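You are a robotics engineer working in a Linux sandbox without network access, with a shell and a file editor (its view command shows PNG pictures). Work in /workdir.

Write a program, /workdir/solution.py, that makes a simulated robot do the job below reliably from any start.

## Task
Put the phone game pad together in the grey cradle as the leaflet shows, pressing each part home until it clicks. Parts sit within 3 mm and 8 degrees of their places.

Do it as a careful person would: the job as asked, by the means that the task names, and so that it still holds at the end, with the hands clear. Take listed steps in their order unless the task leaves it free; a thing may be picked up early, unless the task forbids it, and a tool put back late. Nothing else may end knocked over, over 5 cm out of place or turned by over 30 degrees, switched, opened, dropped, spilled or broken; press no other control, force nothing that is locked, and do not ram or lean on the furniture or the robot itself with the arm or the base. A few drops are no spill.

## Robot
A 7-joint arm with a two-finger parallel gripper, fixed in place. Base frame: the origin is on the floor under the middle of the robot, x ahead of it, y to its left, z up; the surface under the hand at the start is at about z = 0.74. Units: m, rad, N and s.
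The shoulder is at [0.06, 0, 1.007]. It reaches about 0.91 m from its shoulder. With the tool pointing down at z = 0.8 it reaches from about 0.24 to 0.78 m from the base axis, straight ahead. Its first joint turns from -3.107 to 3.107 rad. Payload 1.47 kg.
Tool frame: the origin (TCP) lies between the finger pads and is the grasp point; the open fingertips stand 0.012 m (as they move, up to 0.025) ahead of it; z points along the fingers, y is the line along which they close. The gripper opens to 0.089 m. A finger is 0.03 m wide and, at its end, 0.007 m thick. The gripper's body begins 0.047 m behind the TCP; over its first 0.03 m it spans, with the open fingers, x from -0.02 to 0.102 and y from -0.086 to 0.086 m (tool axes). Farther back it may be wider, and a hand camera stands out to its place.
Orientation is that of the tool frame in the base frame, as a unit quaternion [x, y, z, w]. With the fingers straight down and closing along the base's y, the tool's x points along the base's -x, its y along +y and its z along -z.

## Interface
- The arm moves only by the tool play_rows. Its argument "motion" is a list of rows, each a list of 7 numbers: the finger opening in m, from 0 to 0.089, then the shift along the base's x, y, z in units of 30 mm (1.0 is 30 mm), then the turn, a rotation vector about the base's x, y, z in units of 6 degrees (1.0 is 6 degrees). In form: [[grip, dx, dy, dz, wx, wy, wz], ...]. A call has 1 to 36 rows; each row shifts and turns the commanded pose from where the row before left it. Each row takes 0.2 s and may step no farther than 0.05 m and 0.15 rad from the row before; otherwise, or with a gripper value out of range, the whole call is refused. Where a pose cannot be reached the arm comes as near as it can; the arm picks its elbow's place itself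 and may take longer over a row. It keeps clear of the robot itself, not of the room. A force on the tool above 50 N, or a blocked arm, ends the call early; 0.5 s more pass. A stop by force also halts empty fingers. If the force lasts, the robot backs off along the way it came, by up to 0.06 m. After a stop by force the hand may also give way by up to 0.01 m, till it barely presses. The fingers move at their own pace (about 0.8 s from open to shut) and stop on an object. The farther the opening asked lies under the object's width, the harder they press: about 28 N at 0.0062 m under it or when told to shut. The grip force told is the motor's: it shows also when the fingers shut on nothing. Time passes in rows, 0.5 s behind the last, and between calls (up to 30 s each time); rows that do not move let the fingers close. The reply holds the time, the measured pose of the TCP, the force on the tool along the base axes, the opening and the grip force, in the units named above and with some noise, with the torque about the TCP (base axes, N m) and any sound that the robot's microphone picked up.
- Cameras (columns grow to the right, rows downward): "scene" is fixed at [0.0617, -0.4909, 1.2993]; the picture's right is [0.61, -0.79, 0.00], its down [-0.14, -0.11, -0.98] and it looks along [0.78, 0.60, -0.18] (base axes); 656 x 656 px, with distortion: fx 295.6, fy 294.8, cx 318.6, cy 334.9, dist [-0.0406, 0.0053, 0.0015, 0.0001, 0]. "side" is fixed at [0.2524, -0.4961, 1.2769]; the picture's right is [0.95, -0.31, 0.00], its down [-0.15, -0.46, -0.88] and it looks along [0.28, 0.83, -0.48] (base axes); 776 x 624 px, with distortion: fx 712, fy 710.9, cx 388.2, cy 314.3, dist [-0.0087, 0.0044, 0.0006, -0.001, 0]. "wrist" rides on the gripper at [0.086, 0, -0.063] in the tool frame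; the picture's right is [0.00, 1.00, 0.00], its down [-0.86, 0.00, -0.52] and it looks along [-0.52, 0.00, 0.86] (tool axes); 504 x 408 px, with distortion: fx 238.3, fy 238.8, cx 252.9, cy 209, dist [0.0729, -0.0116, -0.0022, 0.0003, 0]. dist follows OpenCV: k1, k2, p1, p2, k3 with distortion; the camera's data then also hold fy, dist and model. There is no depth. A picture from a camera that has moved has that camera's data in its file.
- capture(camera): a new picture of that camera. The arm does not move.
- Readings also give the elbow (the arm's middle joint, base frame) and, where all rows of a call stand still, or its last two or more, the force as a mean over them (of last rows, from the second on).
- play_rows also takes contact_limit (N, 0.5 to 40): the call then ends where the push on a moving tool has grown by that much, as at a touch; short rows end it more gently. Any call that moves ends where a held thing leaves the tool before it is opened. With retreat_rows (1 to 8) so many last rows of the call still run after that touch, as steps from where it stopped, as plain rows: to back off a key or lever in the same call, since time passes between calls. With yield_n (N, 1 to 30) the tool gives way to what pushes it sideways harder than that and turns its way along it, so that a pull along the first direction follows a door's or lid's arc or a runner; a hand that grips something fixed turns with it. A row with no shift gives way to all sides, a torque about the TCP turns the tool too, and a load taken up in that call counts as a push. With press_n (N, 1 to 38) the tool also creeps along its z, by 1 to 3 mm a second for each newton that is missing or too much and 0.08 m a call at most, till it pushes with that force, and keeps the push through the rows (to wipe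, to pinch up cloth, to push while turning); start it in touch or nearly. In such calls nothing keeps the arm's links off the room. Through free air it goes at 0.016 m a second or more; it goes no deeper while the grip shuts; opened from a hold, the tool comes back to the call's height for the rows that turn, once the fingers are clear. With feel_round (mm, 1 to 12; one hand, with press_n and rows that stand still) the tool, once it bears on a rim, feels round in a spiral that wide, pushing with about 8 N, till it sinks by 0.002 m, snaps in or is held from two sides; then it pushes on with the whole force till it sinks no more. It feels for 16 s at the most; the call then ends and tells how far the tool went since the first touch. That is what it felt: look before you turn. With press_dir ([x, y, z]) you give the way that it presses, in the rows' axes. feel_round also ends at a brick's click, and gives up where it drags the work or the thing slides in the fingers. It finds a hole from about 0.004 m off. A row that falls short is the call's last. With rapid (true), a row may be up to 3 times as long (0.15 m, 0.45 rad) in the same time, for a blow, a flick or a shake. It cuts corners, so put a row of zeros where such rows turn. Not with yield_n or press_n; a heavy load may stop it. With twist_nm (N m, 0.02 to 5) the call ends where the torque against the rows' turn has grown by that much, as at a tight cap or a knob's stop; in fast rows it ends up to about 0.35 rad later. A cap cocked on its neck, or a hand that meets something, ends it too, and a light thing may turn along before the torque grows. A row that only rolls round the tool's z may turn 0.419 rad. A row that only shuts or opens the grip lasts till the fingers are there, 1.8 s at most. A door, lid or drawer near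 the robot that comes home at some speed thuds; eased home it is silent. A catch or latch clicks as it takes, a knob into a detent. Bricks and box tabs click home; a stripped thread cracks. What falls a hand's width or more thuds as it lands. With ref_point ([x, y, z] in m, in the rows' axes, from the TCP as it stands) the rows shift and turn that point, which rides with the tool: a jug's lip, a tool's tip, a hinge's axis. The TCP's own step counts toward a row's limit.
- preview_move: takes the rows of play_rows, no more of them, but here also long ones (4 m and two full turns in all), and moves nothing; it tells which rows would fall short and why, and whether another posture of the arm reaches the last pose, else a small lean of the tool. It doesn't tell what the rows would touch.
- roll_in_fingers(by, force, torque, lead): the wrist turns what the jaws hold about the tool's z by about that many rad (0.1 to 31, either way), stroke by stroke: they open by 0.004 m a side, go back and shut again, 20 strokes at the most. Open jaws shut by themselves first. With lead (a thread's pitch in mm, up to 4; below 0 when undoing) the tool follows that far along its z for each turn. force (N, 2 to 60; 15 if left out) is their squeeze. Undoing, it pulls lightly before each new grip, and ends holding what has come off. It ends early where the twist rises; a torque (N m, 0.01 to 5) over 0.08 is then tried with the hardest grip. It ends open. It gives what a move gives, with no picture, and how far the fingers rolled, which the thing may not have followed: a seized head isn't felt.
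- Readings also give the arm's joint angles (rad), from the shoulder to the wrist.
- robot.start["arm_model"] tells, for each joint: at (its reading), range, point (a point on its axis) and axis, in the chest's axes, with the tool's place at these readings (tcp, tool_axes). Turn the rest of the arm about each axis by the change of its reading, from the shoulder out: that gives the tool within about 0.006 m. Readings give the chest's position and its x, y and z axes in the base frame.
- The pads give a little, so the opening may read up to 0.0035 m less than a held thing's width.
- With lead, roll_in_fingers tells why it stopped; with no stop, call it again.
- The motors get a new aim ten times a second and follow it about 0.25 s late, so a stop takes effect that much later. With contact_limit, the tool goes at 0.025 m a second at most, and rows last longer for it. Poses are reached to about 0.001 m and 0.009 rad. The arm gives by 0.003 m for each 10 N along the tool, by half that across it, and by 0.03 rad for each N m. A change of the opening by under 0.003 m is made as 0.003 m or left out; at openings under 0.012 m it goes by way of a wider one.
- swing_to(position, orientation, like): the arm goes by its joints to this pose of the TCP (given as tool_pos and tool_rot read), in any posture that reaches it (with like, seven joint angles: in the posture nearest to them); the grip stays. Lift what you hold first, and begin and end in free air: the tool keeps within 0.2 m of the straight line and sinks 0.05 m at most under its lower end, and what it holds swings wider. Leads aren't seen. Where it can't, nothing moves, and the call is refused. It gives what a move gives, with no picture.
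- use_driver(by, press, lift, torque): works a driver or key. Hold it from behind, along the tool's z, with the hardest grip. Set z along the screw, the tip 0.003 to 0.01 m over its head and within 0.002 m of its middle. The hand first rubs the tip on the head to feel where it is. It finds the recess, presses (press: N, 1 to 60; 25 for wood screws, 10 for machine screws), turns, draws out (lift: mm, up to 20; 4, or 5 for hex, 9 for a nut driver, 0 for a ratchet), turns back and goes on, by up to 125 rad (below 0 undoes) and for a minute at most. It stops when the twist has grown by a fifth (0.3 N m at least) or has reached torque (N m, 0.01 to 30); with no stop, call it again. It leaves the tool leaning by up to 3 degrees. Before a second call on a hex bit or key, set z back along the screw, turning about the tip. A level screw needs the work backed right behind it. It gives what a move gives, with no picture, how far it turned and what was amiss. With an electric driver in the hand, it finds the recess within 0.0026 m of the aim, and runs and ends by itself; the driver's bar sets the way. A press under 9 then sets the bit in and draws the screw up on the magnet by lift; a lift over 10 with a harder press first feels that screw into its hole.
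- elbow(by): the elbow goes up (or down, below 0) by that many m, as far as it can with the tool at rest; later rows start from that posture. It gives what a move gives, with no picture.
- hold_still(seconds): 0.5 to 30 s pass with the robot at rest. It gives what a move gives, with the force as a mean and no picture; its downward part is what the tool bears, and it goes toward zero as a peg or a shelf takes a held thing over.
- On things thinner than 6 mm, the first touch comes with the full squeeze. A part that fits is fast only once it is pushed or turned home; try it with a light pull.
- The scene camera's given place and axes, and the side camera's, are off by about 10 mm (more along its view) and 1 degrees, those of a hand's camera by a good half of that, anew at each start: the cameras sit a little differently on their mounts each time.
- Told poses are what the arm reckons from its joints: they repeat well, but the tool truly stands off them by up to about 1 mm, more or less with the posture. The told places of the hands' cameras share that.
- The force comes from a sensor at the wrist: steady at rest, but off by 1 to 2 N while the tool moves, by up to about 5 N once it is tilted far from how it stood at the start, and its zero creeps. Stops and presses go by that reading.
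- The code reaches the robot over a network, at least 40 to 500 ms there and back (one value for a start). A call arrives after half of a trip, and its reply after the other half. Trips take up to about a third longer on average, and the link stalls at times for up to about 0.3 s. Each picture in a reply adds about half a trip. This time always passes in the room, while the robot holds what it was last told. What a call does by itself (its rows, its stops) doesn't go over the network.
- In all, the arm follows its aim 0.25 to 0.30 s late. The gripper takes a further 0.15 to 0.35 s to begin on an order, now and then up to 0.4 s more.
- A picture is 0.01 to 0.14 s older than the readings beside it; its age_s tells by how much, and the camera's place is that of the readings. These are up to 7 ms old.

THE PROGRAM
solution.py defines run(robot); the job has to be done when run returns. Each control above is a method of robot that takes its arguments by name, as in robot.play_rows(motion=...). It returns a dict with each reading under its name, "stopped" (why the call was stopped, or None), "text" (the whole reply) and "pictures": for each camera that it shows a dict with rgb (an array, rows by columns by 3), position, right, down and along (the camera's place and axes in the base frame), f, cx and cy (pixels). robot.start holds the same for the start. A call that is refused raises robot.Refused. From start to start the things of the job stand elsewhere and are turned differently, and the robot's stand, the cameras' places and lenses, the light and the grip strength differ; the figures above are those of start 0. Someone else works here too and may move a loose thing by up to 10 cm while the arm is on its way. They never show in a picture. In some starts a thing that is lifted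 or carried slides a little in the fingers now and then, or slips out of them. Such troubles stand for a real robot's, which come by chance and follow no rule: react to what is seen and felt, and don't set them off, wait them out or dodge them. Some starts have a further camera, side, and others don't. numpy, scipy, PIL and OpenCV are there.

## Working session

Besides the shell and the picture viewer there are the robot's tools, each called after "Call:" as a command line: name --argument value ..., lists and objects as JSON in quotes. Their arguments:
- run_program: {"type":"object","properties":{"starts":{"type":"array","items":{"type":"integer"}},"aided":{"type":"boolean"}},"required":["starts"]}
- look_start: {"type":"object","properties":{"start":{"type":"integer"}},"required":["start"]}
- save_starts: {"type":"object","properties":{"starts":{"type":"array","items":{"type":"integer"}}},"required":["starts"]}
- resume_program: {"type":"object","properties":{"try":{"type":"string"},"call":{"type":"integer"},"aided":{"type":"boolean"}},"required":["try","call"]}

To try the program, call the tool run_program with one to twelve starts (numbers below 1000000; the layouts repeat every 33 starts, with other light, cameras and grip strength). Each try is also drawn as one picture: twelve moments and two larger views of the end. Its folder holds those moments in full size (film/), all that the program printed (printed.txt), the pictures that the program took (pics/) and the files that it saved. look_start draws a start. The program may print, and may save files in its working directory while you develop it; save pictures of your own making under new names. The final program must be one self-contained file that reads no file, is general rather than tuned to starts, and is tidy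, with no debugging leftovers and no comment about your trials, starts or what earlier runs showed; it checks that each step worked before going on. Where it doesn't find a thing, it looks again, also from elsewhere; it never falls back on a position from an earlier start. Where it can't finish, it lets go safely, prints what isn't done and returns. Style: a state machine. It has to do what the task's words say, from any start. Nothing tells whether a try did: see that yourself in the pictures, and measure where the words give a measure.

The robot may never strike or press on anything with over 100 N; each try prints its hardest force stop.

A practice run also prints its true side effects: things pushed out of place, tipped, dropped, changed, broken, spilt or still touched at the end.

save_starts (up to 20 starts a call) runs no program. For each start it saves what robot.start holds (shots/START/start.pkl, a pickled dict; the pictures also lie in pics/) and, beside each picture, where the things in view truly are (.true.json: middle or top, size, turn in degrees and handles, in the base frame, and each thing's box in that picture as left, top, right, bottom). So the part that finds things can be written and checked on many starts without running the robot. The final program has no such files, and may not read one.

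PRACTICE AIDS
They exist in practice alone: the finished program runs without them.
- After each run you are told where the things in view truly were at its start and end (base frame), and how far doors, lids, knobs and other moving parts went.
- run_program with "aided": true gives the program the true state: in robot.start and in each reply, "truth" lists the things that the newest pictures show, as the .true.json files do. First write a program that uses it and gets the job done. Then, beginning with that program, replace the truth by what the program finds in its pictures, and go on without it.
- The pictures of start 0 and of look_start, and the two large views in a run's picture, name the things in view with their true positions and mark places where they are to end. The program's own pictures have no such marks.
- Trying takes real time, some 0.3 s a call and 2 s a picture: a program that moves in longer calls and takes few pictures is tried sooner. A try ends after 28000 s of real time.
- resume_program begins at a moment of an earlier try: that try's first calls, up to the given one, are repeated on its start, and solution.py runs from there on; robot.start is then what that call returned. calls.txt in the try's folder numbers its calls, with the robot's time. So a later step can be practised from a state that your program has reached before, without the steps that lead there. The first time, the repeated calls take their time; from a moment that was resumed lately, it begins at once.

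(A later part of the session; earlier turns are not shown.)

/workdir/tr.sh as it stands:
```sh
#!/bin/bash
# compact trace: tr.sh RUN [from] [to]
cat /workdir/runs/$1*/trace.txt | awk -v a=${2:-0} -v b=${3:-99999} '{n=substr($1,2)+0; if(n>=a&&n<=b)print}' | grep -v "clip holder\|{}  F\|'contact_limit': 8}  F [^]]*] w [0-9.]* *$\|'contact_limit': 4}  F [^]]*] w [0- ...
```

Call:
run_program --starts '[167,174,181,186,187,189,191,196,172]' --aided true

```text
start 167: the program ran to its end; ended at 1535 s after 765 calls; force stops 0; side effects: none; picture: runs/023_start167/film.png
truly, at the start (base frame, m): pad shell middle [0.712, 0.123, 0.754], turned -93.0 degrees; pouch cell middle [0.59, -0.148, 0.756], turned -86.0 degrees; rumble motor middle [0.418, -0.15, 0.745], turned 34.0 degrees; rumble motor middle [0.406, 0.165, 0.745], turned 48.0 degrees; pad circuit board middle [0.714, 0.298, 0.754], turned -88.0 degrees; stick module middle [0.485, 0.039, 0.748], turned 67.0 degrees; stick module middle [0.63, 0.069, 0.748], turned -135.0 degrees; pad cover middle [0.731, -0.125, 0.753], turned 89.0 degrees; steering key middle [0.593, 0.312, 0.75], turned -61.0 degrees; red button middle [0.487, 0.208, 0.744], turned -134.0 degrees; orange button middle [0.526, 0.4, 0.75], turned -115.0 degrees; teal button middle [0.565, 0.474, 0.746], turned -7.0 degrees; purple button middle [0.46, 0.126, 0.746], turned 38.0 degrees; white button middle [0.466, 0.195, 0.746], turned -69.0 degrees; thumb cap middle [0.418, 0.26, 0.749], turned -162.0 degrees; thumb cap middle [0.409, 0.448, 0.749], turned -92.0 degrees
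truly, at the end (base frame, m): pad shell middle [0.55, 0.12, 0.762], turned -90.0 degrees; pouch cell middle [0.55, 0.12, 0.758], turned -90.0 degrees; rumble motor middle [0.55, 0.067, 0.76], turned 90.0 degrees; rumble motor middle [0.55, 0.173, 0.76], turned -90.0 degrees; pad circuit board middle [0.55, 0.12, 0.769], turned -90.0 degrees; stick module middle [0.541, 0.099, 0.777], turned -1.0 degrees; stick module middle [0.541, 0.141, 0.777], turned 179.0 degrees; pad cover middle [0.55, 0.12, 0.773], turned -90.0 degrees; steering key middle [0.552, 0.174, 0.784], turned -90.0 degrees; red button middle [0.557, 0.12, 0.783], turned 156.0 degrees; orange button middle [0.564, 0.074, 0.783], turned 169.0 degrees; teal button middle [0.564, 0.054, 0.783], turned -23.0 degrees; purple button middle [0.542, 0.058, 0.783], turned 23.0 degrees; white button middle [0.542, 0.078, 0.783], turned -143.0 degrees; thumb cap middle [0.541, 0.141, 0.788], turned 108.0 degrees; thumb cap middle [0.541, 0.099, 0.788], turned 178.0 degrees
carry (cell): stopped in row 10: the held thing left the tool; the commanded pose is now the measured one
seat (cover): it did not go in
locate (red button): it is not where it was expected
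locate (red button): it is not where it was expected
inspect (red button): it does not lie in its seat
press (red button): it did not click, so it is upside down
carry (red button): stopped in row 10: the held thing left the tool; the commanded pose is now the measured one
The game pad is put together.
calls 765 t 1535 cpu 360 MB 470

start 174: the program ran to its end; ended at 1550 s after 743 calls; force stops 0; side effects: none; picture: runs/023_start174/film.png
truly, at the start (base frame, m): pad shell middle [0.7, 0.33, 0.754], turned -92.0 degrees; pouch cell middle [0.59, 0.052, 0.756], turned -86.0 degrees; rumble motor middle [0.451, 0.373, 0.745], turned 111.0 degrees; rumble motor middle [0.459, 0.095, 0.745], turned 46.0 degrees; pad circuit board middle [0.7, 0.505, 0.754], turned -87.0 degrees; stick module middle [0.616, 0.252, 0.748], turned 100.0 degrees; stick module middle [0.557, 0.163, 0.752], turned -137.0 degrees; pad cover middle [0.67, 0.08, 0.752], turned -86.0 degrees; steering key middle [0.612, 0.397, 0.746], turned 159.0 degrees; red button middle [0.496, -0.018, 0.745], turned -58.0 degrees; orange button middle [0.343, 0.461, 0.746], turned 29.0 degrees; teal button middle [0.405, 0.379, 0.746], turned -101.0 degrees; purple button middle [0.583, 0.561, 0.75], turned -111.0 degrees; white button middle [0.482, 0.606, 0.745], turned 86.0 degrees; thumb cap middle [0.55, 0.694, 0.749], turned -104.0 degrees; thumb cap middle [0.499, 0.501, 0.753], turned 10.0 degrees
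truly, at the end (base frame, m): pad shell middle [0.55, 0.32, 0.762], turned -90.0 degrees; pouch cell middle [0.55, 0.32, 0.758], turned -90.0 degrees; rumble motor middle [0.549, 0.373, 0.76], turned -90.0 degrees; rumble motor middle [0.549, 0.267, 0.759], turned 89.0 degrees; pad circuit board middle [0.55, 0.32, 0.769], turned -91.0 degrees; stick module middle [0.541, 0.341, 0.777], turned 179.0 degrees; stick module middle [0.54, 0.299, 0.777], turned -91.0 degrees; pad cover middle [0.55, 0.32, 0.773], turned -90.0 degrees; steering key middle [0.552, 0.374, 0.784], turned -91.0 degrees; red button middle [0.557, 0.32, 0.783], turned -13.0 degrees; orange button middle [0.564, 0.274, 0.783], turned 94.0 degrees; teal button middle [0.564, 0.254, 0.783], turned -26.0 degrees; purple button middle [0.37, 0.357, 0.745], turned -1.0 degrees; white button middle [0.381, 0.339, 0.745], turned 69.0 degrees; thumb cap middle [0.55, 0.694, 0.749], turned -104.0 degrees; thumb cap middle [0.499, 0.501, 0.753], turned 10.0 degrees
pick (board): the arm fell short
pick (white button): the fingers met something
inspect (white button): it does not lie in its seat
press (white button): it did not click, so it is upside down
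carry (purple button): stopped in row 11: the held thing left the tool; the commanded pose is now the measured one
press (purple button): it did not click, so it is upside down
pick (purple button): the fingers met something
draw_near (purple button): there is no way to take it
pick (purple button): the fingers met something
draw_near (purple button): there is no way to take it
pick (purple button): the fingers met something
draw_near (purple button): there is no way to take it
pick (purple button): the fingers met something
Not done: purple button, thumb cap, thumb cap, phone clip
calls 743 t 1550 cpu 330 MB 458

start 181: the program ran to its end; ended at 1111 s after 539 calls; force stops 0; side effects: none; picture: runs/023_start181/film.png
truly, at the start (base frame, m): pad shell middle [0.713, 0.034, 0.754], turned -93.0 degrees; pouch cell middle [0.526, -0.234, 0.756], turned -69.0 degrees; rumble motor middle [0.617, -0.005, 0.745], turned 5.0 degrees; rumble motor middle [0.328, -0.217, 0.745], turned 153.0 degrees; pad circuit board middle [0.715, 0.209, 0.754], turned -88.0 degrees; stick module middle [0.623, 0.105, 0.748], turned 61.0 degrees; stick module middle [0.398, -0.047, 0.748], turned 25.0 degrees; pad cover middle [0.71, -0.154, 0.753], turned -89.0 degrees; steering key middle [0.37, 0.185, 0.746], turned 70.0 degrees; red button middle [0.476, -0.365, 0.745], turned 41.0 degrees; orange button middle [0.541, 0.413, 0.746], turned 100.0 degrees; teal button middle [0.475, 0.153, 0.745], turned -94.0 degrees; purple button middle [0.456, -0.063, 0.746], turned 68.0 degrees; white button middle [0.51, 0.369, 0.746], turned -175.0 degrees; thumb cap middle [0.484, 0.036, 0.749], turned 81.0 degrees; thumb cap middle [0.437, 0.276, 0.749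], turned 23.0 degrees
truly, at the end (base frame, m): pad shell middle [0.55, 0.021, 0.762], turned -90.0 degrees; pouch cell middle [0.55, 0.021, 0.758], turned 90.0 degrees; rumble motor middle [0.55, 0.074, 0.76], turned -90.0 degrees; rumble motor middle [0.55, -0.032, 0.76], turned -89.0 degrees; pad circuit board middle [0.55, 0.021, 0.769], turned -90.0 degrees; stick module middle [0.541, 0.042, 0.777], turned -179.0 degrees; stick module middle [0.541, 0.0, 0.777], turned -180.0 degrees; pad cover middle [0.55, 0.021, 0.773], turned -90.0 degrees; steering key middle [0.552, 0.075, 0.784], turned -180.0 degrees; red button middle [0.557, 0.021, 0.783], turned 86.0 degrees; orange button middle [0.564, -0.025, 0.783], turned 175.0 degrees; teal button middle [0.564, -0.045, 0.783], turned -71.0 degrees; purple button middle [0.542, -0.042, 0.783], turned -142.0 degrees; white button middle [0.542, -0.022, 0.783], turned -100.0 degrees; thumb cap middle [0.541, 0.0, 0.788], turned -9.0 degrees; thumb cap middle [0.541, 0.042, 0.788], turned 128.0 degrees
The game pad is put together.
calls 539 t 1111 cpu 216 MB 373

start 186: the program ran to its end; ended at 1888 s after 825 calls; force stops 0; side effects: none; picture: runs/023_start186/film.png
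truly, at the start (base frame, m): pad shell middle [0.515, -0.208, 0.75], turned 17.0 degrees; pouch cell middle [0.489, -0.486, 0.756], turned -131.0 degrees; rumble motor middle [0.317, -0.398, 0.745], turned -98.0 degrees; rumble motor middle [0.401, -0.527, 0.745], turned 21.0 degrees; pad circuit board middle [0.887, -0.244, 0.754], turned -132.0 degrees; stick module middle [0.552, -0.387, 0.752], turned -64.0 degrees; stick module middle [0.721, -0.28, 0.748], turned -60.0 degrees; pad cover middle [0.741, -0.4, 0.753], turned -159.0 degrees; steering key middle [0.703, -0.038, 0.746], turned -37.0 degrees; red button middle [0.354, -0.501, 0.745], turned -154.0 degrees; orange button middle [0.781, -0.14, 0.75], turned 138.0 degrees; teal button middle [0.756, -0.161, 0.75], turned -160.0 degrees; purple button middle [0.9, -0.064, 0.745], turned -47.0 degrees; white button middle [0.656, -0.361, 0.746], turned 126.0 degrees; thumb cap middle [0.603, -0.138, 0.749], turned -89.0 degrees; thumb cap middle [0.62, 0.068, 0.749], turned 16.0 degrees
truly, at the end (base frame, m): pad shell middle [0.65, -0.269, 0.762], turned -135.0 degrees; pouch cell middle [0.65, -0.269, 0.758], turned 45.0 degrees; rumble motor middle [0.613, -0.306, 0.76], turned 45.0 degrees; rumble motor middle [0.688, -0.231, 0.76], turned -135.0 degrees; pad circuit board middle [0.65, -0.269, 0.769], turned -136.0 degrees; stick module middle [0.659, -0.247, 0.777], turned 45.0 degrees; stick module middle [0.629, -0.277, 0.777], turned -136.0 degrees; pad cover middle [0.65, -0.269, 0.773], turned -135.0 degrees; steering key middle [0.69, -0.232, 0.784], turned -134.0 degrees; red button middle [0.655, -0.274, 0.783], turned -169.0 degrees; orange button middle [0.628, -0.311, 0.783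], turned -145.0 degrees; teal button middle [0.614, -0.325, 0.783], turned -146.0 degrees; purple button middle [0.601, -0.307, 0.783], turned 4.0 degrees; white button middle [0.615, -0.293, 0.783], turned -129.0 degrees; thumb cap middle [0.629, -0.277, 0.788], turned -164.0 degrees; thumb cap middle [0.659, -0.247, 0.788], turned -74.0 degrees
carry (shell): stopped in row 11: the held thing left the tool; the commanded pose is now the measured one
pick (shell): the fingers met something
seat (shell): it did not go in
seat (shell): it did not go in
pick (board): the arm fell short
pick (orange button): the fingers did not close on it
carry (purple button): stopped in row 8: the held thing left the tool; the commanded pose is now the measured one
carry (phone clip): stopped in row 5: the held thing left the tool; the commanded pose is now the measured one
The game pad is put together.
calls 825 t 1888 cpu 350 MB 486

start 187: the program ran to its end; ended at 1332 s after 544 calls; force stops 0; side effects: none; picture: runs/023_start187/film.png
truly, at the start (base frame, m): pad shell middle [0.576, 0.496, 0.754], turned 151.0 degrees; pouch cell middle [0.734, 0.242, 0.756], turned -41.0 degrees; rumble motor middle [0.704, 0.091, 0.745], turned -174.0 degrees; rumble motor middle [0.654, 0.064, 0.745], turned -50.0 degrees; pad circuit board middle [0.49, 0.638, 0.754], turned -42.0 degrees; stick module middle [0.622, 0.23, 0.752], turned -157.0 degrees; stick module middle [0.418, 0.339, 0.748], turned -169.0 degrees; pad cover middle [0.793, 0.37, 0.753], turned -56.0 degrees; steering key middle [0.329, 0.604, 0.75], turned 29.0 degrees; red button middle [0.529, 0.252, 0.745], turned -164.0 degrees; orange button middle [0.229, 0.415, 0.746],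 turned 69.0 degrees; teal button middle [0.35, 0.643, 0.75], turned -26.0 degrees; purple button middle [0.208, 0.591, 0.746], turned -18.0 degrees; white button middle [0.211, 0.655, 0.746], turned 130.0 degrees; thumb cap middle [0.381, 0.407, 0.749], turned -129.0 degrees; thumb cap middle [0.261, 0.709, 0.749], turned 97.0 degrees
truly, at the end (base frame, m): pad shell middle [0.516, 0.403, 0.762], turned -45.0 degrees; pouch cell middle [0.516, 0.403, 0.758], turned 135.0 degrees; rumble motor middle [0.479, 0.44, 0.76], turned 135.0 degrees; rumble motor middle [0.554, 0.365, 0.76], turned 135.0 degrees; pad circuit board middle [0.516, 0.403, 0.769], turned -45.0 degrees; stick module middle [0.525, 0.381, 0.777], turned -45.0 degrees; stick module middle [0.495, 0.411, 0.777], turned -135.0 degrees; pad cover middle [0.516, 0.403, 0.773], turned -45.0 degrees; steering key middle [0.479, 0.442, 0.784], turned 46.0 degrees; red button middle [0.521, 0.408, 0.783], turned -74.0 degrees; orange button middle [0.559, 0.38, 0.783], turned 69.0 degrees; teal button middle [0.573, 0.366, 0.783], turned 79.0 degrees; purple button middle [0.555, 0.353, 0.783], turned 27.0 degrees; white button middle [0.541, 0.368, 0.783], turned -155.0 degrees; thumb cap middle [0.495, 0.411, 0.788], turned -54.0 degrees; thumb cap middle [0.525, 0.381, 0.788], turned 172.0 degrees
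pick (board): the fingers did not close on it
The game pad is put together.
calls 544 t 1331 cpu 248 MB 389

start 189: the program ran to its end; ended at 1406 s after 659 calls; force stops 0; side effects: none; picture: runs/023_start189/film.png
truly, at the start (base frame, m): pad shell middle [0.252, -0.634, 0.754], turned -45.0 degrees; pouch cell middle [-0.025, -0.529, 0.756], turned -171.0 degrees; rumble motor middle [0.084, -0.304, 0.745], turned 124.0 degrees; rumble motor middle [0.153, -0.382, 0.745], turned 176.0 degrees; pad circuit board middle [0.432, -0.653, 0.754], turned -176.0 degrees; stick module middle [-0.125, -0.406, 0.748], turned 36.0 degrees; stick module middle [0.26, -0.373, 0.748], turned -12.0 degrees; pad cover middle [-0.006, -0.661, 0.753], turned -176.0 degrees; steering key middle [0.587, -0.458, 0.746], turned 143.0 degrees; red button middle [-0.005, -0.321, 0.745], turned 114.0 degrees; orange button middle [0.444, -0.583, 0.745], turned 175.0 degrees; teal button middle [0.509, -0.393, 0.746], turned -76.0 degrees; purple button middle [0.461, -0.512, 0.75], turned 145.0 degrees; white button middle [0.434, -0.504, 0.75], turned 22.0 degrees; thumb cap middle [0.507, -0.468, 0.753], turned 8.0 degrees; thumb cap middle [0.577, -0.586, 0.749], turned 62.0 degrees
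truly, at the end (base frame, m): pad shell middle [0.22, -0.5, 0.762], turned -180.0 degrees; pouch cell middle [0.22, -0.5, 0.758], turned -180.0 degrees; rumble motor middle [0.273, -0.5, 0.76], turned 1.0 degrees; rumble motor middle [0.167, -0.5, 0.76], turned -180.0 degrees; pad circuit board middle [0.22, -0.5, 0.769], turned 180.0 degrees; stick module middle [0.199, -0.491, 0.777], turned 90.0 degrees; stick module middle [0.241, -0.491, 0.777], turned 180.0 degrees; pad cover middle [0.22, -0.5, 0.773], turned -180.0 degrees; steering key middle [0.274, -0.502, 0.784], turned -90.0 degrees; red button middle [0.22, -0.507, 0.783], turned 39.0 degrees; orange button middle [0.174, -0.514, 0.783], turned -105.0 degrees; teal button middle [0.154, -0.514, 0.783], turned -166.0 degrees; purple button middle [0.158, -0.492, 0.783], turned 27.0 degrees; white button middle [0.178, -0.492, 0.783], turned -67.0 degrees; thumb cap middle [0.241, -0.491, 0.788], turned -112.0 degrees; thumb cap middle [0.199, -0.491, 0.788], turned -72.0 degrees
pick (orange button): the fingers met something
press (orange button): it did not click, so it is upside down
The game pad is put together.
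calls 659 t 1406 cpu 265 MB 392

start 191: the program ran to its end; ended at 1095 s after 511 calls; force stops 0; side effects: none; picture: runs/023_start191/film.png
truly, at the start (base frame, m): pad shell middle [0.7, 0.244, 0.754], turned -92.0 degrees; pouch cell middle [0.568, 0.01, 0.756], turned -80.0 degrees; rumble motor middle [0.563, 0.094, 0.749], turned 67.0 degrees; rumble motor middle [0.465, 0.129, 0.749], turned 45.0 degrees; pad circuit board middle [0.7, 0.419, 0.754], turned -87.0 degrees; stick module middle [0.446, 0.269, 0.748], turned -38.0 degrees; stick module middle [0.612, 0.184, 0.748], turned 80.0 degrees; pad cover middle [0.691, -0.023, 0.753], turned 79.0 degrees; steering key middle [0.33, 0.364, 0.746], turned -151.0 degrees; red button middle [0.551, -0.083, 0.745], turned -3.0 degrees; orange button middle [0.464, 0.66, 0.746], turned 43.0 degrees; teal button middle [0.516, 0.411, 0.745], turned 7.0 degrees; purple button middle [0.484, 0.257, 0.746], turned 92.0 degrees; white button middle [0.549, 0.389, 0.746], turned -46.0 degrees; thumb cap middle [0.487, 0.312, 0.749], turned -90.0 degrees; thumb cap middle [0.446, 0.384, 0.749], turned -53.0 degrees
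truly, at the end (base frame, m): pad shell middle [0.55, 0.27, 0.762], turned -90.0 degrees; pouch cell middle [0.55, 0.27, 0.758], turned -90.0 degrees; rumble motor middle [0.55, 0.323, 0.76], turned -90.0 degrees; rumble motor middle [0.55, 0.217, 0.76], turned 89.0 degrees; pad circuit board middle [0.55, 0.27, 0.769], turned -90.0 degrees; stick module middle [0.541, 0.291, 0.777], turned -90.0 degrees; stick module middle [0.541, 0.249, 0.777], turned -1.0 degrees; pad cover middle [0.55, 0.27, 0.773], turned -90.0 degrees; steering key middle [0.552, 0.324, 0.784], turned -180.0 degrees; red button middle [0.557, 0.27, 0.783], turned -4.0 degrees; orange button middle [0.564, 0.224, 0.783], turned -93.0 degrees; teal button middle [0.564, 0.204, 0.783], turned 42.0 degrees; purple button middle [0.542, 0.208, 0.783], turned 2.0 degrees; white button middle [0.542, 0.228, 0.783], turned -62.0 degrees; thumb cap middle [0.541, 0.249, 0.788], turned 0.0 degrees; thumb cap middle [0.541, 0.291, 0.788], turned -113.0 degrees
The game pad is put together.
calls 511 t 1095 cpu 223 MB 376

start 196: the program ran to its end; ended at 1439 s after 694 calls; force stops 0; side effects: none; picture: runs/023_start196/film.png
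truly, at the start (base frame, m): pad shell middle [0.711, 0.076, 0.754], turned -71.0 degrees; pouch cell middle [0.59, -0.148, 0.756], turned -86.0 degrees; rumble motor middle [0.463, 0.047, 0.745], turned 150.0 degrees; rumble motor middle [0.465, 0.273, 0.748], turned -173.0 degrees; pad circuit board middle [0.7, 0.305, 0.754], turned -87.0 degrees; stick module middle [0.362, -0.176, 0.748], turned 8.0 degrees; stick module middle [0.782, -0.123, 0.748], turned 21.0 degrees; pad cover middle [0.692, -0.096, 0.753], turned 88.0 degrees; steering key middle [0.511, 0.4, 0.75], turned -155.0 degrees; red button middle [0.335, 0.06, 0.745], turned 0.0 degrees; orange button middle [0.542, 0.23, 0.746], turned 85.0 degrees; teal button middle [0.411, 0.343, 0.745], turned 76.0 degrees; purple button middle [0.637, 0.463, 0.746], turned -152.0 degrees; white button middle [0.615, 0.527, 0.746], turned -45.0 degrees; thumb cap middle [0.366, 0.364, 0.749], turned -146.0 degrees; thumb cap middle [0.617, 0.067, 0.749], turned -86.0 degrees
truly, at the end (base frame, m): pad shell middle [0.55, 0.12, 0.762], turned -90.0 degrees; pouch cell middle [0.55, 0.12, 0.758], turned 90.0 degrees; rumble motor middle [0.55, 0.173, 0.76], turned 90.0 degrees; rumble motor middle [0.55, 0.067, 0.76], turned -90.0 degrees; pad circuit board middle [0.55, 0.12, 0.769], turned -90.0 degrees; stick module middle [0.54, 0.141, 0.777], turned 90.0 degrees; stick module middle [0.541, 0.099, 0.777], turned -90.0 degrees; pad cover middle [0.55, 0.12, 0.773], turned -90.0 degrees; steering key middle [0.552, 0.174, 0.784], turned 88.0 degrees; red button middle [0.557, 0.12, 0.783], turned 45.0 degrees; orange button middle [0.564, 0.074, 0.783], turned 85.0 degrees; teal button middle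 [0.564, 0.054, 0.783], turned 128.0 degrees; purple button middle [0.542, 0.058, 0.783], turned 73.0 degrees; white button middle [0.542, 0.078, 0.783], turned -164.0 degrees; thumb cap middle [0.54, 0.141, 0.788], turned -161.0 degrees; thumb cap middle [0.541, 0.099, 0.788], turned -176.0 degrees
carry (cell): stopped in row 4: the held thing left the tool; the commanded pose is now the measured one
carry (teal button): stopped in row 5: the held thing left the tool; the commanded pose is now the measured one
seat (phone clip): it did not go in
seat (phone clip): it did not go in
carry (phone clip): stopped in row 9: the held thing left the tool; the commanded pose is now the measured one
The game pad is put together.
calls 694 t 1439 cpu 296 MB 471

start 172: the program ran to its end; ended at 1125 s after 565 calls; force stops 0; side effects: none; picture: runs/023_start172/film.png
truly, at the start (base frame, m): pad shell middle [0.751, 0.142, 0.754], turned -91.0 degrees; pouch cell middle [0.64, -0.098, 0.756], turned -86.0 degrees; rumble motor middle [0.419, -0.081, 0.745], turned 66.0 degrees; rumble motor middle [0.682, -0.041, 0.747], turned -5.0 degrees; pad circuit board middle [0.749, 0.317, 0.754], turned -86.0 degrees; stick module middle [0.436, 0.123, 0.748], turned 48.0 degrees; stick module middle [0.511, 0.074, 0.748], turned 71.0 degrees; pad cover middle [0.753, -0.046, 0.753], turned -87.0 degrees; steering key middle [0.47, 0.474, 0.746], turned -132.0 degrees; red button middle [0.411, -0.169, 0.745], turned -145.0 degrees; orange button middle [0.429, 0.347, 0.746], turned -10.0 degrees; teal button middle [0.503, 0.139, 0.746], turned -59.0 degrees; purple button middle [0.5, 0.218, 0.746], turned -63.0 degrees; white button middle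 [0.639, 0.424, 0.75], turned -164.0 degrees; thumb cap middle [0.5, 0.553, 0.749], turned -160.0 degrees; thumb cap middle [0.619, 0.278, 0.749], turned 108.0 degrees
truly, at the end (base frame, m): pad shell middle [0.6, 0.17, 0.762], turned -90.0 degrees; pouch cell middle [0.6, 0.17, 0.758], turned 90.0 degrees; rumble motor middle [0.6, 0.223, 0.76], turned -90.0 degrees; rumble motor middle [0.6, 0.117, 0.76], turned -90.0 degrees; pad circuit board middle [0.6, 0.17, 0.769], turned -91.0 degrees; stick module middle [0.591, 0.191, 0.777], turned 0.0 degrees; stick module middle [0.59, 0.149, 0.777], turned 90.0 degrees; pad cover middle [0.6, 0.17, 0.773], turned -90.0 degrees; steering key middle [0.602, 0.224, 0.784], turned -179.0 degrees; red button middle [0.607, 0.17, 0.783], turned 170.0 degrees; orange button middle [0.614, 0.124, 0.783], turned 6.0 degrees; teal button middle [0.614, 0.104, 0.783], turned -44.0 degrees; purple button middle [0.592, 0.108, 0.783], turned -33.0 degrees; white button middle [0.592, 0.128, 0.783], turned 76.0 degrees; thumb cap middle [0.59, 0.149, 0.788], turned -56.0 degrees; thumb cap middle [0.591, 0.191, 0.788], turned -72.0 degrees
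The game pad is put together.
calls 565 t 1125 cpu 242 MB 389
```

```bash
cd /workdir; for d in runs/023_*; do echo $d snaps $(grep -c " snap" $d/trace.txt) pops $(grep -c " pop" $d/trace.txt); done; W=330 ./tr.sh 023_start174 340 760 | grep -v -E "RECOVER|ADVANCE" | cut -c1-330
```

```text
runs/023_start167 snaps 16 pops 0
runs/023_start172 snaps 16 pops 0
runs/023_start174 snaps 13 pops 2
runs/023_start181 snaps 17 pops 1
runs/023_start186 snaps 16 pops 0
runs/023_start187 snaps 16 pops 0
runs/023_start189 snaps 16 pops 0
runs/023_start191 snaps 16 pops 0
runs/023_start196 snaps 16 pops 0
 | fit orange button [-0.11 -0.17 0. ] [0. 0. -0.] 0.92
[345] CARRY 10 orange button | fit orange button [-0.15 -0.17 0. ] [-0. 0. -0.] 0.78 | fit orange button [-0.04 -0.17 0.09] [-0. -0. -0.] 0.78 | fit cradle [-0.1 -0.06 0. ] [0. 0. 0.1] 0.71 | fit cover [-0.16 -0.37 0. ] [0. 0. 0.2] 0.86
[352] SEAT 10 orange button | c2 [0.2 0.4 2.2] F [-0.7 0.1 0.2] LIM  | p5 [-0.2 0.8 1.9] F [-0.2 -0.1 4.5] | p10 [0.3 0.7 0.8] F [1.1 -1.7 9.7] snap | p1 [0.9 -0.3 1. ] F [-0.3 1.2 -0.2] 
[359] LOCATE 11 teal button | refine [-59.3 -145.2 0. ] y90.1 t0.0 1.59 | at [-59.3 -145.2 0. ] y90.1 t0.0 plan home w10/18 l0>-0 [0. -0. 6.2] cpu5
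[363] PICK 11 teal button | fit teal button [-0.01 0.08 0. ] [0. -0. -0.] 0.88
[371] CARRY 11 teal button | fit teal button [0.2 -0.19 -0. ] [-0. 0. -0.] 0.78 | fit teal button [-0.04 -0.06 -0.27] [-0. -0. -0.] 0.83 | fit cradle [-0.03 0.08 0. ] [0. 0. 0.1] 0.78 | fit cover [-0.48 -0.43 0. ] [-0. -0. -0.1] 0.83
[375] SEAT 11 teal button | c2 [-0.4 0.2 1.9] F [-0.3 0.8 0.3] LIM  | p5 [-0.2 1. 1.5] F [-0.2 -0.3 4.7] | p10 [-0.1 1. 0.4] F [0.5 -0.2 9. ] snap | p1 [0.4 0.2 0.8] F [-0.6 3. 0.4] 
[382] LOCATE 12 white button | refine [-286.3 -74.5 5.1] y174.5 t90.0 1.4 | at [-286.3 -74.5 5.1] y174.5 t90.0 plan BENCH [-150. -245.9 5.1] y180.0 t90.0 w12/20 l-12>-12 [9.7 -0.3 6. ] cpu7
[388] PICK 12 white button | fit white button [-0.05 -0.18 0. ] [-0. -0. -0.6] 0.83 | c4 F [0.1 0.5 -0. ] LIM  | !! Setback('the fingers met something')
[395] LOCATE 12 white button | refine [-285.2 -63. 5.1] y-4.9 t90.0 1.39 | at [-286.3 -74.9 5.1] y-4.9 t90.0 plan BENCH [-90. -185.9 5.1] y-0.0 t90.0 w12/47 l-25>-25 [-11.1 -5.7 6. ] cpu5
[400] PICK 12 white button | fit white button [0.05 0.76 -0. ] [-0. -0. -1.9] 0.87
[407] CARRY 12 white button | fit white button [-0.5 -0. 0. ] [0. 0. 0.] 0.41 | fit white button [-0.04 -0.07 -0.9 ] [-0. -0. -0.] 0.39
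[411] SET_DOWN 12 white button | c2 F [0.2 1. 0.1] LIM 
[414] LOCATE 12 white button | refine [-95.1 -175.3 5.1] y36.1 t90.0 1.51 | at [-88.1 -184.9 5.1] y36.1 t90.0 plan BENCH [-32.5 -180. 1.8] y180.0 t25.0 w10/18 l0>-65 [-4.2 0. 18.4] cpu7
[420] PICK 12 white button | fit white button [0.3 -0.05 -0. ] [-0. -0. -0.3] 0.82
[427] CARRY 12 white button | fit white button [-0.46 -0.17 0. ] [-0. -0. 0.] 0.9 | fit white button [0.05 -0.02 0. ] [0. 0. 0.1] 0.96
[432] SET_DOWN 12 white button | c2 F [-0.1 0.7 0.6] LIM 
[437] LOCATE 12 white button | refine [-35.5 -179.9 0. ] y90.1 t0.0 1.25 | at [-35.5 -179.9 0. ] y90.1 t0.0 plan home w10/18 l0>0 [-0. 0. 6.2] cpu5
[441] PICK 12 white button | fit white button [-0.05 0.08 0. ] [-0. 0. -0.] 0.84
[449] CARRY 12 white button | fit white button [0.24 -0.07 -0. ] [-0. -0. -0.] 0.75 | fit white button [0. -0.03 0.28] [-0. -0. -0.] 0.75 | fit cradle [-0.1 0.08 0. ] [-0. -0. -0.] 0.81 | fit cover [-0.41 0. 0. ] [-0. -0. -0.2] 0.72
[453] SEAT 12 white button | c2 [0. -0.4 0.3] F [0.1 0.6 0.2] LIM  | p5 [-0.4 -0.1 0.1] F [0.7 0.9 4.5] | p10 [-0.3 0.4 0.1] F [1.2 -0.8 11.6] | p16 [-0.2 0.4 0.1] F [0.5 0.7 12.9] | p24 [-0.3 0.5 -0.1] F [1.2 -0.3 22.4] | p1 [1.4 -2.4 0.3] F [-1.4 2.6 1.5] 
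[462] INSPECT 12 white button | examine [42.4 -9.1 36.9] y-179.9 t11.2 0.77 | refine [41.6 -11.2 45. ] y158.8 t90.0 0.51 | !! Setback('it does not lie in its seat')
[466] LOCATE 12 white button | examine [44.9 -8.4 37.2] y179.6 t11.7 0.85 | at [44.9 -8.4 37.2] y179.6 t11.7 plan home w10/18 l0>5 [-0.1 -0. 6.9] cpu3
[470] PICK 12 white button | fit white button [-0.19 -0.01 0. ] [0. 0. -0.] 0.67
[477] CARRY 12 white button | fit white button [-0.34 0.09 0. ] [-0. -0. 0.] 0.86 | fit white button [-0.01 0.03 0.21] [0. -0. 0.] 0.82 | fit cradle [0.08 -0.09 -0. ] [-0. -0. -0.1] 0.85 | fit cover [-0.45 0.19 0. ] [-0. -0. -0.2] 0.85
[479] SEAT 12 white button | c2 [-0. 0.3 0.2] F [-0. 0.8 0.5] LIM  | p5 [-0.2 0.8 0. ] F [0. 0.3 4.5] | p10 [-0.5 1.1 -0.4] F [0.1 -0.9 8.3] | p16 [-0.6 1. -0.5] F [1.3 0.1 15. ] | p24 [-0.5 0.9 -0.7] F [0.4 -1.3 22.9] | p1 [0.9 -2.1 0.2] F [-1.7 2.7 1.9] 
[488] INSPECT 12 white button | examine [43.6 -7.1 37.1] y-0.2 t1.5 0.82
[493] PRESS 12 white button | c2 [0.1 0.5 36.2] F [-0.2 0.8 0.7] LIM  | p4} [-0.3 1.1 35.9] F [-0.1 0.5 3.1] | p10 [-1.1 2. 35.1] F [0.2 -1.5 10.6] | p16 [-1.8 2.3 34.9] F [0.3 -2.2 16.4] | p24 [-2.4 1.7 34.3] F [1.1 -1.6 23.4] | p32 [-2.3 1.5 33.8] F [0.7 -2.1 31.3] | p1 [1.9 -3.8 36.2] F [-0.5 0.7 1.1] | !! Setback('it did not
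[503] LOCATE 12 white button | examine [41.8 -8.1 49. ] y-0.4 t175.0 0.71 | refine [50.2 -8.7 41.5] y90.1 t0.0 0.37 | at [41.8 -8.1 49. ] y-0.4 t175.0 plan BENCH [-35.4 -180. 9.1] y-0.0 t113.9 w10/18 l0>-65 [10. -0. 5.9] cpu19
[508] PICK 12 white button | fit white button [-0.21 0.4 0. ] [0. 0. 0.2] 0.92 | c4 F [-0.2 -0. -0.6] LIM 
[516] CARRY 12 white button | fit white button [-0.2 -0.19 0. ] [0. 0. 0.2] 0.78 | fit white button [-0.02 -0.13 -1.09] [0. 0. 0.] 0.78
[520] SET_DOWN 12 white button | c2 F [0.2 0.3 0.4] LIM 
[525] LOCATE 12 white button | refine [-28.6 -179.8 5.1] y-90.9 t90.0 1.44 | at [-40.5 -179.7 5.1] y-90.9 t90.0 plan BENCH [-32.5 -180. 1.8] y180.0 t25.0 w10/18 l0>-65 [-4.2 0. 18.5] cpu6
[529] PICK 12 white button | fit white button [-0.18 0.26 0. ] [0. 0. 1.] 0.81 | c4 F [-0.4 0.2 0.2] LIM 
[535] CARRY 12 white button | fit white button [-0.64 -0.17 0. ] [0. 0. -0.] 0.9 | fit white button [0.02 0.09 0.16] [-0. -0. -0.] 0.98
[538] SET_DOWN 12 white button | c2 F [0.4 0.3 0.1] LIM 
[543] LOCATE 12 white button | refine [-35.6 -180.4 0. ] y90.1 t0.0 1.3 | at [-35.6 -180.4 0. ] y90.1 t0.0 plan home w10/18 l0>0 [-0. 0. 6.2] cpu5
[547] PICK 12 white button | fit white button [-0.36 -0.02 0. ] [0. -0. 0.] 0.84
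[553] CARRY 12 white button | fit white button [0.18 -0.09 -0. ] [-0. -0. -0.] 0.91 | fit white button [-0.01 -0.06 -0.19] [-0. -0. -0.] 0.9 | fit cradle [-0.07 0.04 0. ] [0. 0. 0.1] 0.87 | fit cover [-0.63 0.58 0. ] [-0. -0. -0.1] 0.74
[555] SEAT 12 white button | c2 [0.2 0.4 1.1] F [-0.2 0.1 0.2] LIM  | p5 [0.1 0.7 0.9] F [0.1 -0.6 4.9] | p10 [0.5 0.2 -0.2] F [1. -2.9 9.7] snap | p1 [0.5 -0.6 -0. ] F [-1. 0.9 2.4] 
[562] LOCATE 13 purple button | refine [-240.8 31.8 4. ] y90.1 t0.0 1.76 | at [-240.8 31.8 4. ] y90.1 t0.0 plan home w10/18 l-25>-25 [-11.1 0. 12.5] cpu6
[569] PICK 13 purple button | fit purple button [0.37 0.74 -0. ] [0. 0. -0.] 0.92
[576] CARRY 13 purple button | !! Setback('stopped in row 11: the held thing left the tool; the commanded pose is now the measured one')
[577] SURVEY 13 purple button | find phone clip 0.78 [15.5 -138.4 14.4] y150.1 t90.0 | find thumb cap 0.79 [-180.5 -50.9 4. ] y83.5 t0.0 | find thumb cap 0.69 [-374.1 0.5 -0. ] y76.8 t0.0 | find purple button 0.56 [-126.8 12.8 4. ] y76.8 t0.0
[601] LOCATE 13 purple button | refine [-121.2 12.6 9.1] y-84.5 t90.0 1.46 | at [-121.2 12.6 9.1] y-84.5 t90.0 plan BENCH [-32.5 -180. 1.8] y180.0 t25.0 w10/18 l0>-65 [-4.2 0. 18.4] cpu6
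[605] PICK 13 purple button | fit purple button [-0.39 0.19 0. ] [0. 0. 1.5] 0.78
[611] CARRY 13 purple button | fit purple button [0.13 -0.05 -0. ] [-0. -0. -0.] 0.9 | fit purple button [0.09 -0.06 -0.38] [-0. 0. -0.] 0.9
[616] SET_DOWN 13 purple button | c2 F [-0.4 0.1 -0.2] LIM 
[621] LOCATE 13 purple button | refine [-34.9 -180.2 0. ] y90.1 t0.0 1.65 | at [-34.9 -180.2 0. ] y90.1 t0.0 plan home w10/18 l0>0 [-0. 0. 6.2] cpu4
[625] PICK 13 purple button | fit purple button [-0.1 0.03 0. ] [0. -0. 0.] 0.84
[633] CARRY 13 purple button | fit purple button [0.13 0.11 -0. ] [-0. -0. -0.] 0.83 | fit purple button [0.04 0.1 0.07] [-0. -0. -0.] 0.83 | fit cradle [-0.02 0.06 -0. ] [0. 0. 0.] 0.88 | fit cover [-0.19 0.16 0. ] [-0. -0. -0.2] 0.8
[636] SEAT 13 purple button | c2 [-0.5 0.2 -0.4] F [-0.7 -0.1 0.2] LIM  | p5 [-0.8 0.9 -0.8] F [-0.5 -0.6 4.5] | p10 [-0.9 1.3 -1. ] F [0.8 -1.5 10.3] | p16 [-0.8 1.4 -1.1] F [0.3 -1.4 14. ] | p24 [-0.8 1.8 -1.6] F [1. -3.5 24.6] | p1 [2. -3. -0.5] F [-0.5 0.2 1.6] 
[645] INSPECT 13 purple button | examine [63.1 -8.3 37.2] y0.2 t2.6 0.85
[650] PRESS 13 purple button | c2 [0.3 0.5 36.2] F [-0.9 0.3 0.5] LIM  | p4} [0.1 0.9 35.7] F [-0.8 -0.1 4.4] | p10 [-0.7 2.1 35.2] F [-0.7 -0.4 10.3] | p16 [-1.2 2.9 34.9] F [-0.5 -1.7 16.7] | p24 [-2.7 2.8 34.5] F [-0.3 -1.9 22.9] | p32 [-3. 2.5 33.5] F [-0.1 -3. 31.7] | p1 [0.2 -2.2 35.8] F [-1.5 1.3 2. ] | !! Setback('it did
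[660] LOCATE 13 purple button | examine [62.7 -9.3 48.6] y0.2 t170.7 0.85 | at [62.7 -9.3 48.6] y0.2 t170.7 plan BENCH [-35.7 -180. 8. ] y0.0 t106.3 w10/18 l0>-65 [9.8 -0. 8. ] cpu10
[667] PICK 13 purple button | fit purple button [0.39 0.25 -0. ] [-0. -0. -0.1] 0.81 | c4 F [-0.8 0.5 0.4] LIM 
[675] CARRY 13 purple button | fit purple button [-0.58 -0.05 0. ] [-0. -0. -0.4] 0.66 | fit purple button [0.04 -0.11 0.17] [-0. 0. -0.1] 0.69
[680] SET_DOWN 13 purple button | c2 F [-0.8 -0.1 0.3] LIM 
[685] LOCATE 13 purple button | refine [-30.4 -179.5 5.1] y-91.1 t90.0 1.56 | at [-42.3 -179.3 5.1] y-91.1 t90.0 plan BENCH [-32.5 -180. 1.8] y180.0 t25.0 w10/18 l0>-65 [-4.2 0. 18.5] cpu5
[689] PICK 13 purple button | fit purple button [-0.12 0.15 0. ] [0. 0. 0.6] 0.76 | c4 F [-0.8 -0.2 0.3] LIM  | !! Setback('the fingers met something')
[695] LOCATE 13 purple button | refine [-42.4 -179.2 5.1] y88.7 t90.0 1.62
[699] DRAW_NEAR 13 purple button | !! Setback('there is no way to take it')
[699] LOCATE 13 purple button | refine [-30.5 -179.2 5.1] y-91.5 t90.0 1.57 | at [-42.4 -178.9 5.1] y-91.5 t90.0 plan BENCH [-32.5 -180. 1.8] y180.0 t25.0 w10/18 l0>-65 [-4.2 -0. 18.5] cpu7
[704] PICK 13 purple button | fit purple button [-0.18 -0.18 0. ] [0. 0. 0.8] 0.79 | c4 F [-1. 0.2 0. ] LIM  | !! Setback('the fingers met something')
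[711] LOCATE 13 purple button | refine [-42.6 -179.2 5.1] y87.8 t90.0 1.52
[715] DRAW_NEAR 13 purple button | !! Setback('there is no way to take it')
[715] LOCATE 13 purple button | refine [-42. -179.2 5.1] y89.2 t90.0 1.53 | at [-42. -179.2 5.1] y89.2 t90.0 plan BENCH [-150. -245.9 5.1] y-180.0 t90.0 w12/20 l0>0 [-0. -0.6 5.9] cpu7
[719] PICK 13 purple button | fit purple button [-0.19 0.55 0. ] [-0. -0. -0.2] 0.89 | c4 F [-0.7 -0. 0.6] LIM  | !! Setback('the fingers met something')
[725] LOCATE 13 purple button | refine [-42.6 -179.3 5.1] y91.3 t90.0 1.52
[730] DRAW_NEAR 13 purple button | !! Setback('there is no way to take it')
[730] LOCATE 13 purple button | refine [-42.4 -178.6 5.1] y85.1 t90.0 1.54 | at [-42.4 -178.6 5.1] y85.1 t90.0 plan BENCH [-32.5 -180. 1.8] y180.0 t25.0 w10/18 l0>-65 [-4.2 0. 18.5] cpu7
[735] PICK 13 purple button | fit purple button [0. -0.37 0. ] [0. 0. 3.] 0.76 | c4 F [-0.5 -0.3 0.1] LIM  | !! Setback('the fingers met something')
[742] FINISH 13 purple button
```

```bash
cd /workdir; grep -n "pop" runs/023_start174/trace.txt runs/023_start181/trace.txt | cut -c1-200; W=420 ./tr.sh 023_start167 275 470 | grep -v -E "RECOVER|ADVANCE" | cut -c1-420
```

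```text
runs/023_start174/trace.txt:96:[127 t300]     {'press_n': 1, 'yield_n': 1} [ 0.6 -1.2  0.2] F [-0.5  1.5  2.3] w 0.0241  pop
runs/023_start174/trace.txt:584:[676 t1416]     {}  F [-0.6  0.3 -0.4] w 0.0099  pop
runs/023_start181/trace.txt:72:[112 t247]     {'press_n': 1, 'yield_n': 1} [-0.9 -1.   1.2] F [-0.2 -0.4  3.2] w 0.0239  pop
 | fit stick module [-0.22 -0.24 0. ] [-0. 0. -1.] 0.83
[280] CARRY 6 stick module | fit stick module [-0.25 0.21 0. ] [0. -0. 0.4] 0.9 | fit stick module [-0.04 0.19 -0.29] [0. -0. 0.2] 0.89 | fit cradle [0.22 0.1 -0. ] [0. -0. 0.] 0.87 | fit board [0.08 0.56 0. ] [-0. 0. -0.1] 0.87
[282] SEAT 6 stick module | c2 [0.6 0.5 1.7] F [-0.2 -0.1 0.6] LIM  | p5 [0.5 1. 1.7] F [-0.1 -1.4 5.8] | p10 [0.4 0.9 1.7] F [0. -1.8 9.1] | p16 [0.4 0.6 1.5] F [-0.1 0.2 13.3] | p24 [-0. 0.9 -1. ] F [0.5 -0.6 21.4] snap | p1 [0.2 -0.2 -0.4] F [-0.6 2.4 1.8] 
[291] LOCATE 7 cover | refine [244.5 180.6 4. ] y178.9 t0.0 1.54 | at [244.5 180.6 4. ] y178.9 t0.0 plan home w58/66 l0>-0 [-0.5 0. 8.4] cpu8
[298] PICK 7 cover | fit cover [0.62 0.21 -0. ] [-0. 0. -0.2] 0.7
[305] CARRY 7 cover | fit cover [-0.4 -0.21 0. ] [0. -0. 0.3] 0.61 | fit cover [0.03 -0.27 -0.52] [-0. -0.2 0.3] 0.66 | fit cradle [-0.76 0.03 0. ] [-0. 0. -0.] 0.67 | fit shell [0.02 -0.26 -0. ] [0. -0. 0.] 0.02
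[309] SEAT 7 cover | c2 [-0.2 0.2 3.3] F [-0.1 -0.2 1. ] LIM  | p5 [-0.2 1. 2.9] F [0.3 -1.4 5.6] | p10feel2.5} [0.3 1.4 2.9] F [-7.7 -4.8 6.8] | p1 [-0.2 -0. 4.1] F [-1.7 -1.9 1.9] | !! Setback('it did not go in')
[315] CARRY 7 cover | fit cover [-0.21 -0.01 0. ] [-0. 0. -0.1] 0.6 | fit cover [0.06 0.01 0.17] [0. 0.3 -0.1] 0.63 | fit cradle [-0.82 -0.05 0. ] [-0. 0. -0.1] 0.67 | fit shell [0.06 -0.13 -0. ] [-0. 0. -0.] 0.02
[318] SEAT 7 cover | c2 [-0.4 0.6 3.1] F [-0.2 -0.4 1. ] LIM  | p5 [-0.2 0.6 2.9] F [-0.9 -0.3 3.8] | p10 [-0.5 1.3 2.5] F [-0.1 -1.3 8.6] | p16 [-0.7 1.6 2.3] F [-0.5 -1.1 14.8] | p24 [-0.6 1.3 0.8] F [-0.7 -1.1 21.9] snap | p1 [-0.5 -0.2 1.5] F [0. -0.3 2.8] 
[327] LOCATE 8 red button | refine [-84.9 -59. 4.5] y-40.8 t90.0 1.31
[335] DRAW_NEAR 8 red button | c2 F [-0.1 -0.5 0.4] LIM  | {'contact_limit': 15} F [-1. -0.7 2.6] 
[339] LOCATE 8 red button | refine [-112.1 -70. 8.5] y91.3 t90.0 -0.57 | !! Setback('it is not where it was expected')
[344] SURVEY 8 red button | find phone clip 0.73 [400.2 -41.1 14.4] y-106.7 t90.0 | find steering key 0.84 [-192. 43.5 4. ] y123.3 t0.0 | find thumb cap 0.64 [-327.4 -141.2 0. ] y103.3 t0.0 | find thumb cap 0.59 [-138.9 -132.3 -0. ] y103.3 t0.0 | find red button 0.42 [-86.7 -62.2 -0. ] y89.9 t0.0 | find orange button 0.76 [-280. -24.9 4. ] y83.3 t0.0 | find teal button 0.52 [-353.4 14.4 -0. ] y76.6 t0.0 | find white 
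[369] LOCATE 8 red button | refine [-83.4 -58.6 4.5] y-47.0 t90.0 1.41
[375] DRAW_NEAR 8 red button | c2 F [-0. -1. 0.4] LIM  | {'contact_limit': 15} F [-0.1 -0.9 -0.3] 
[380] LOCATE 8 red button | refine [-111.7 -70.5 8.5] y90.3 t90.0 -0.53 | !! Setback('it is not where it was expected')
[385] SURVEY 8 red button | find phone clip 0.74 [314.6 -15.9 14.4] y73.3 t90.0 | find steering key 0.86 [-191.4 43.6 4. ] y123.3 t0.0 | find thumb cap 0.66 [-327.3 -141.1 0. ] y89.9 t0.0 | find thumb cap 0.6 [-138.7 -132.2 -0. ] y83.3 t0.0 | find red button 0.43 [-86.2 -62.6 -0. ] y83.3 t0.0 | find orange button 0.8 [-280.1 -25. 4. ] y76.6 t0.0 | find teal button 0.48 [-353.8 14.4 -0. ] y89.9 t0.0 | find white butto
[417] LOCATE 8 red button | refine [-91.1 -65.7 4.5] y126.2 t90.0 1.43 | at [-91.1 -65.7 4.5] y126.2 t90.0 plan BENCH [-330. -215.5 4.5] y-180.0 t90.0 w11/19 l0>0 [-12.5 -2.7 5.6] cpu6
[423] PICK 8 red button | fit red button [-0.42 -0.28 0. ] [-0. 0. -1.3] 0.64
[430] CARRY 8 red button | fit red button [0.56 -0.39 -0. ] [0. -0. 0.5] 0.91 | fit red button [0.01 -0.29 -0.32] [0. -0. 0.1] 0.92
[433] SET_DOWN 8 red button | c2 F [0.1 -0.8 0.6] LIM 
[436] LOCATE 8 red button | refine [-330.1 -215.5 4.5] y177.6 t90.0 1.56 | at [-330.1 -215.5 4.5] y177.6 t90.0 plan BENCH [362.3 -180. 1.5] y-0.0 t25.0 w9/17 l0>-65 [-3.5 -0. 18. ] cpu6
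[441] PICK 8 red button | fit red button [-0.69 0.29 0. ] [0. -0. 1.7] 0.89
[447] CARRY 8 red button | fit red button [0.45 0.54 -0. ] [-0. 0. -0.] 0.21 | fit red button [0.07 -0.46 -0.05] [0. 0. 0.] 0.86
[453] SET_DOWN 8 red button | c2 F [-4.1 -3.4 -0.8] LIM 
[458] LOCATE 8 red button | refine [367.6 -179.9 -0. ] y89.9 t0.0 1.67 | at [367.6 -179.9 -0. ] y89.9 t0.0 plan home w9/17 l0>0 [-0. -0. 6.1] cpu5
[467] PICK 8 red button | fit red button [-0.11 0. 0. ] [0. 0. 0.] 0.91
```

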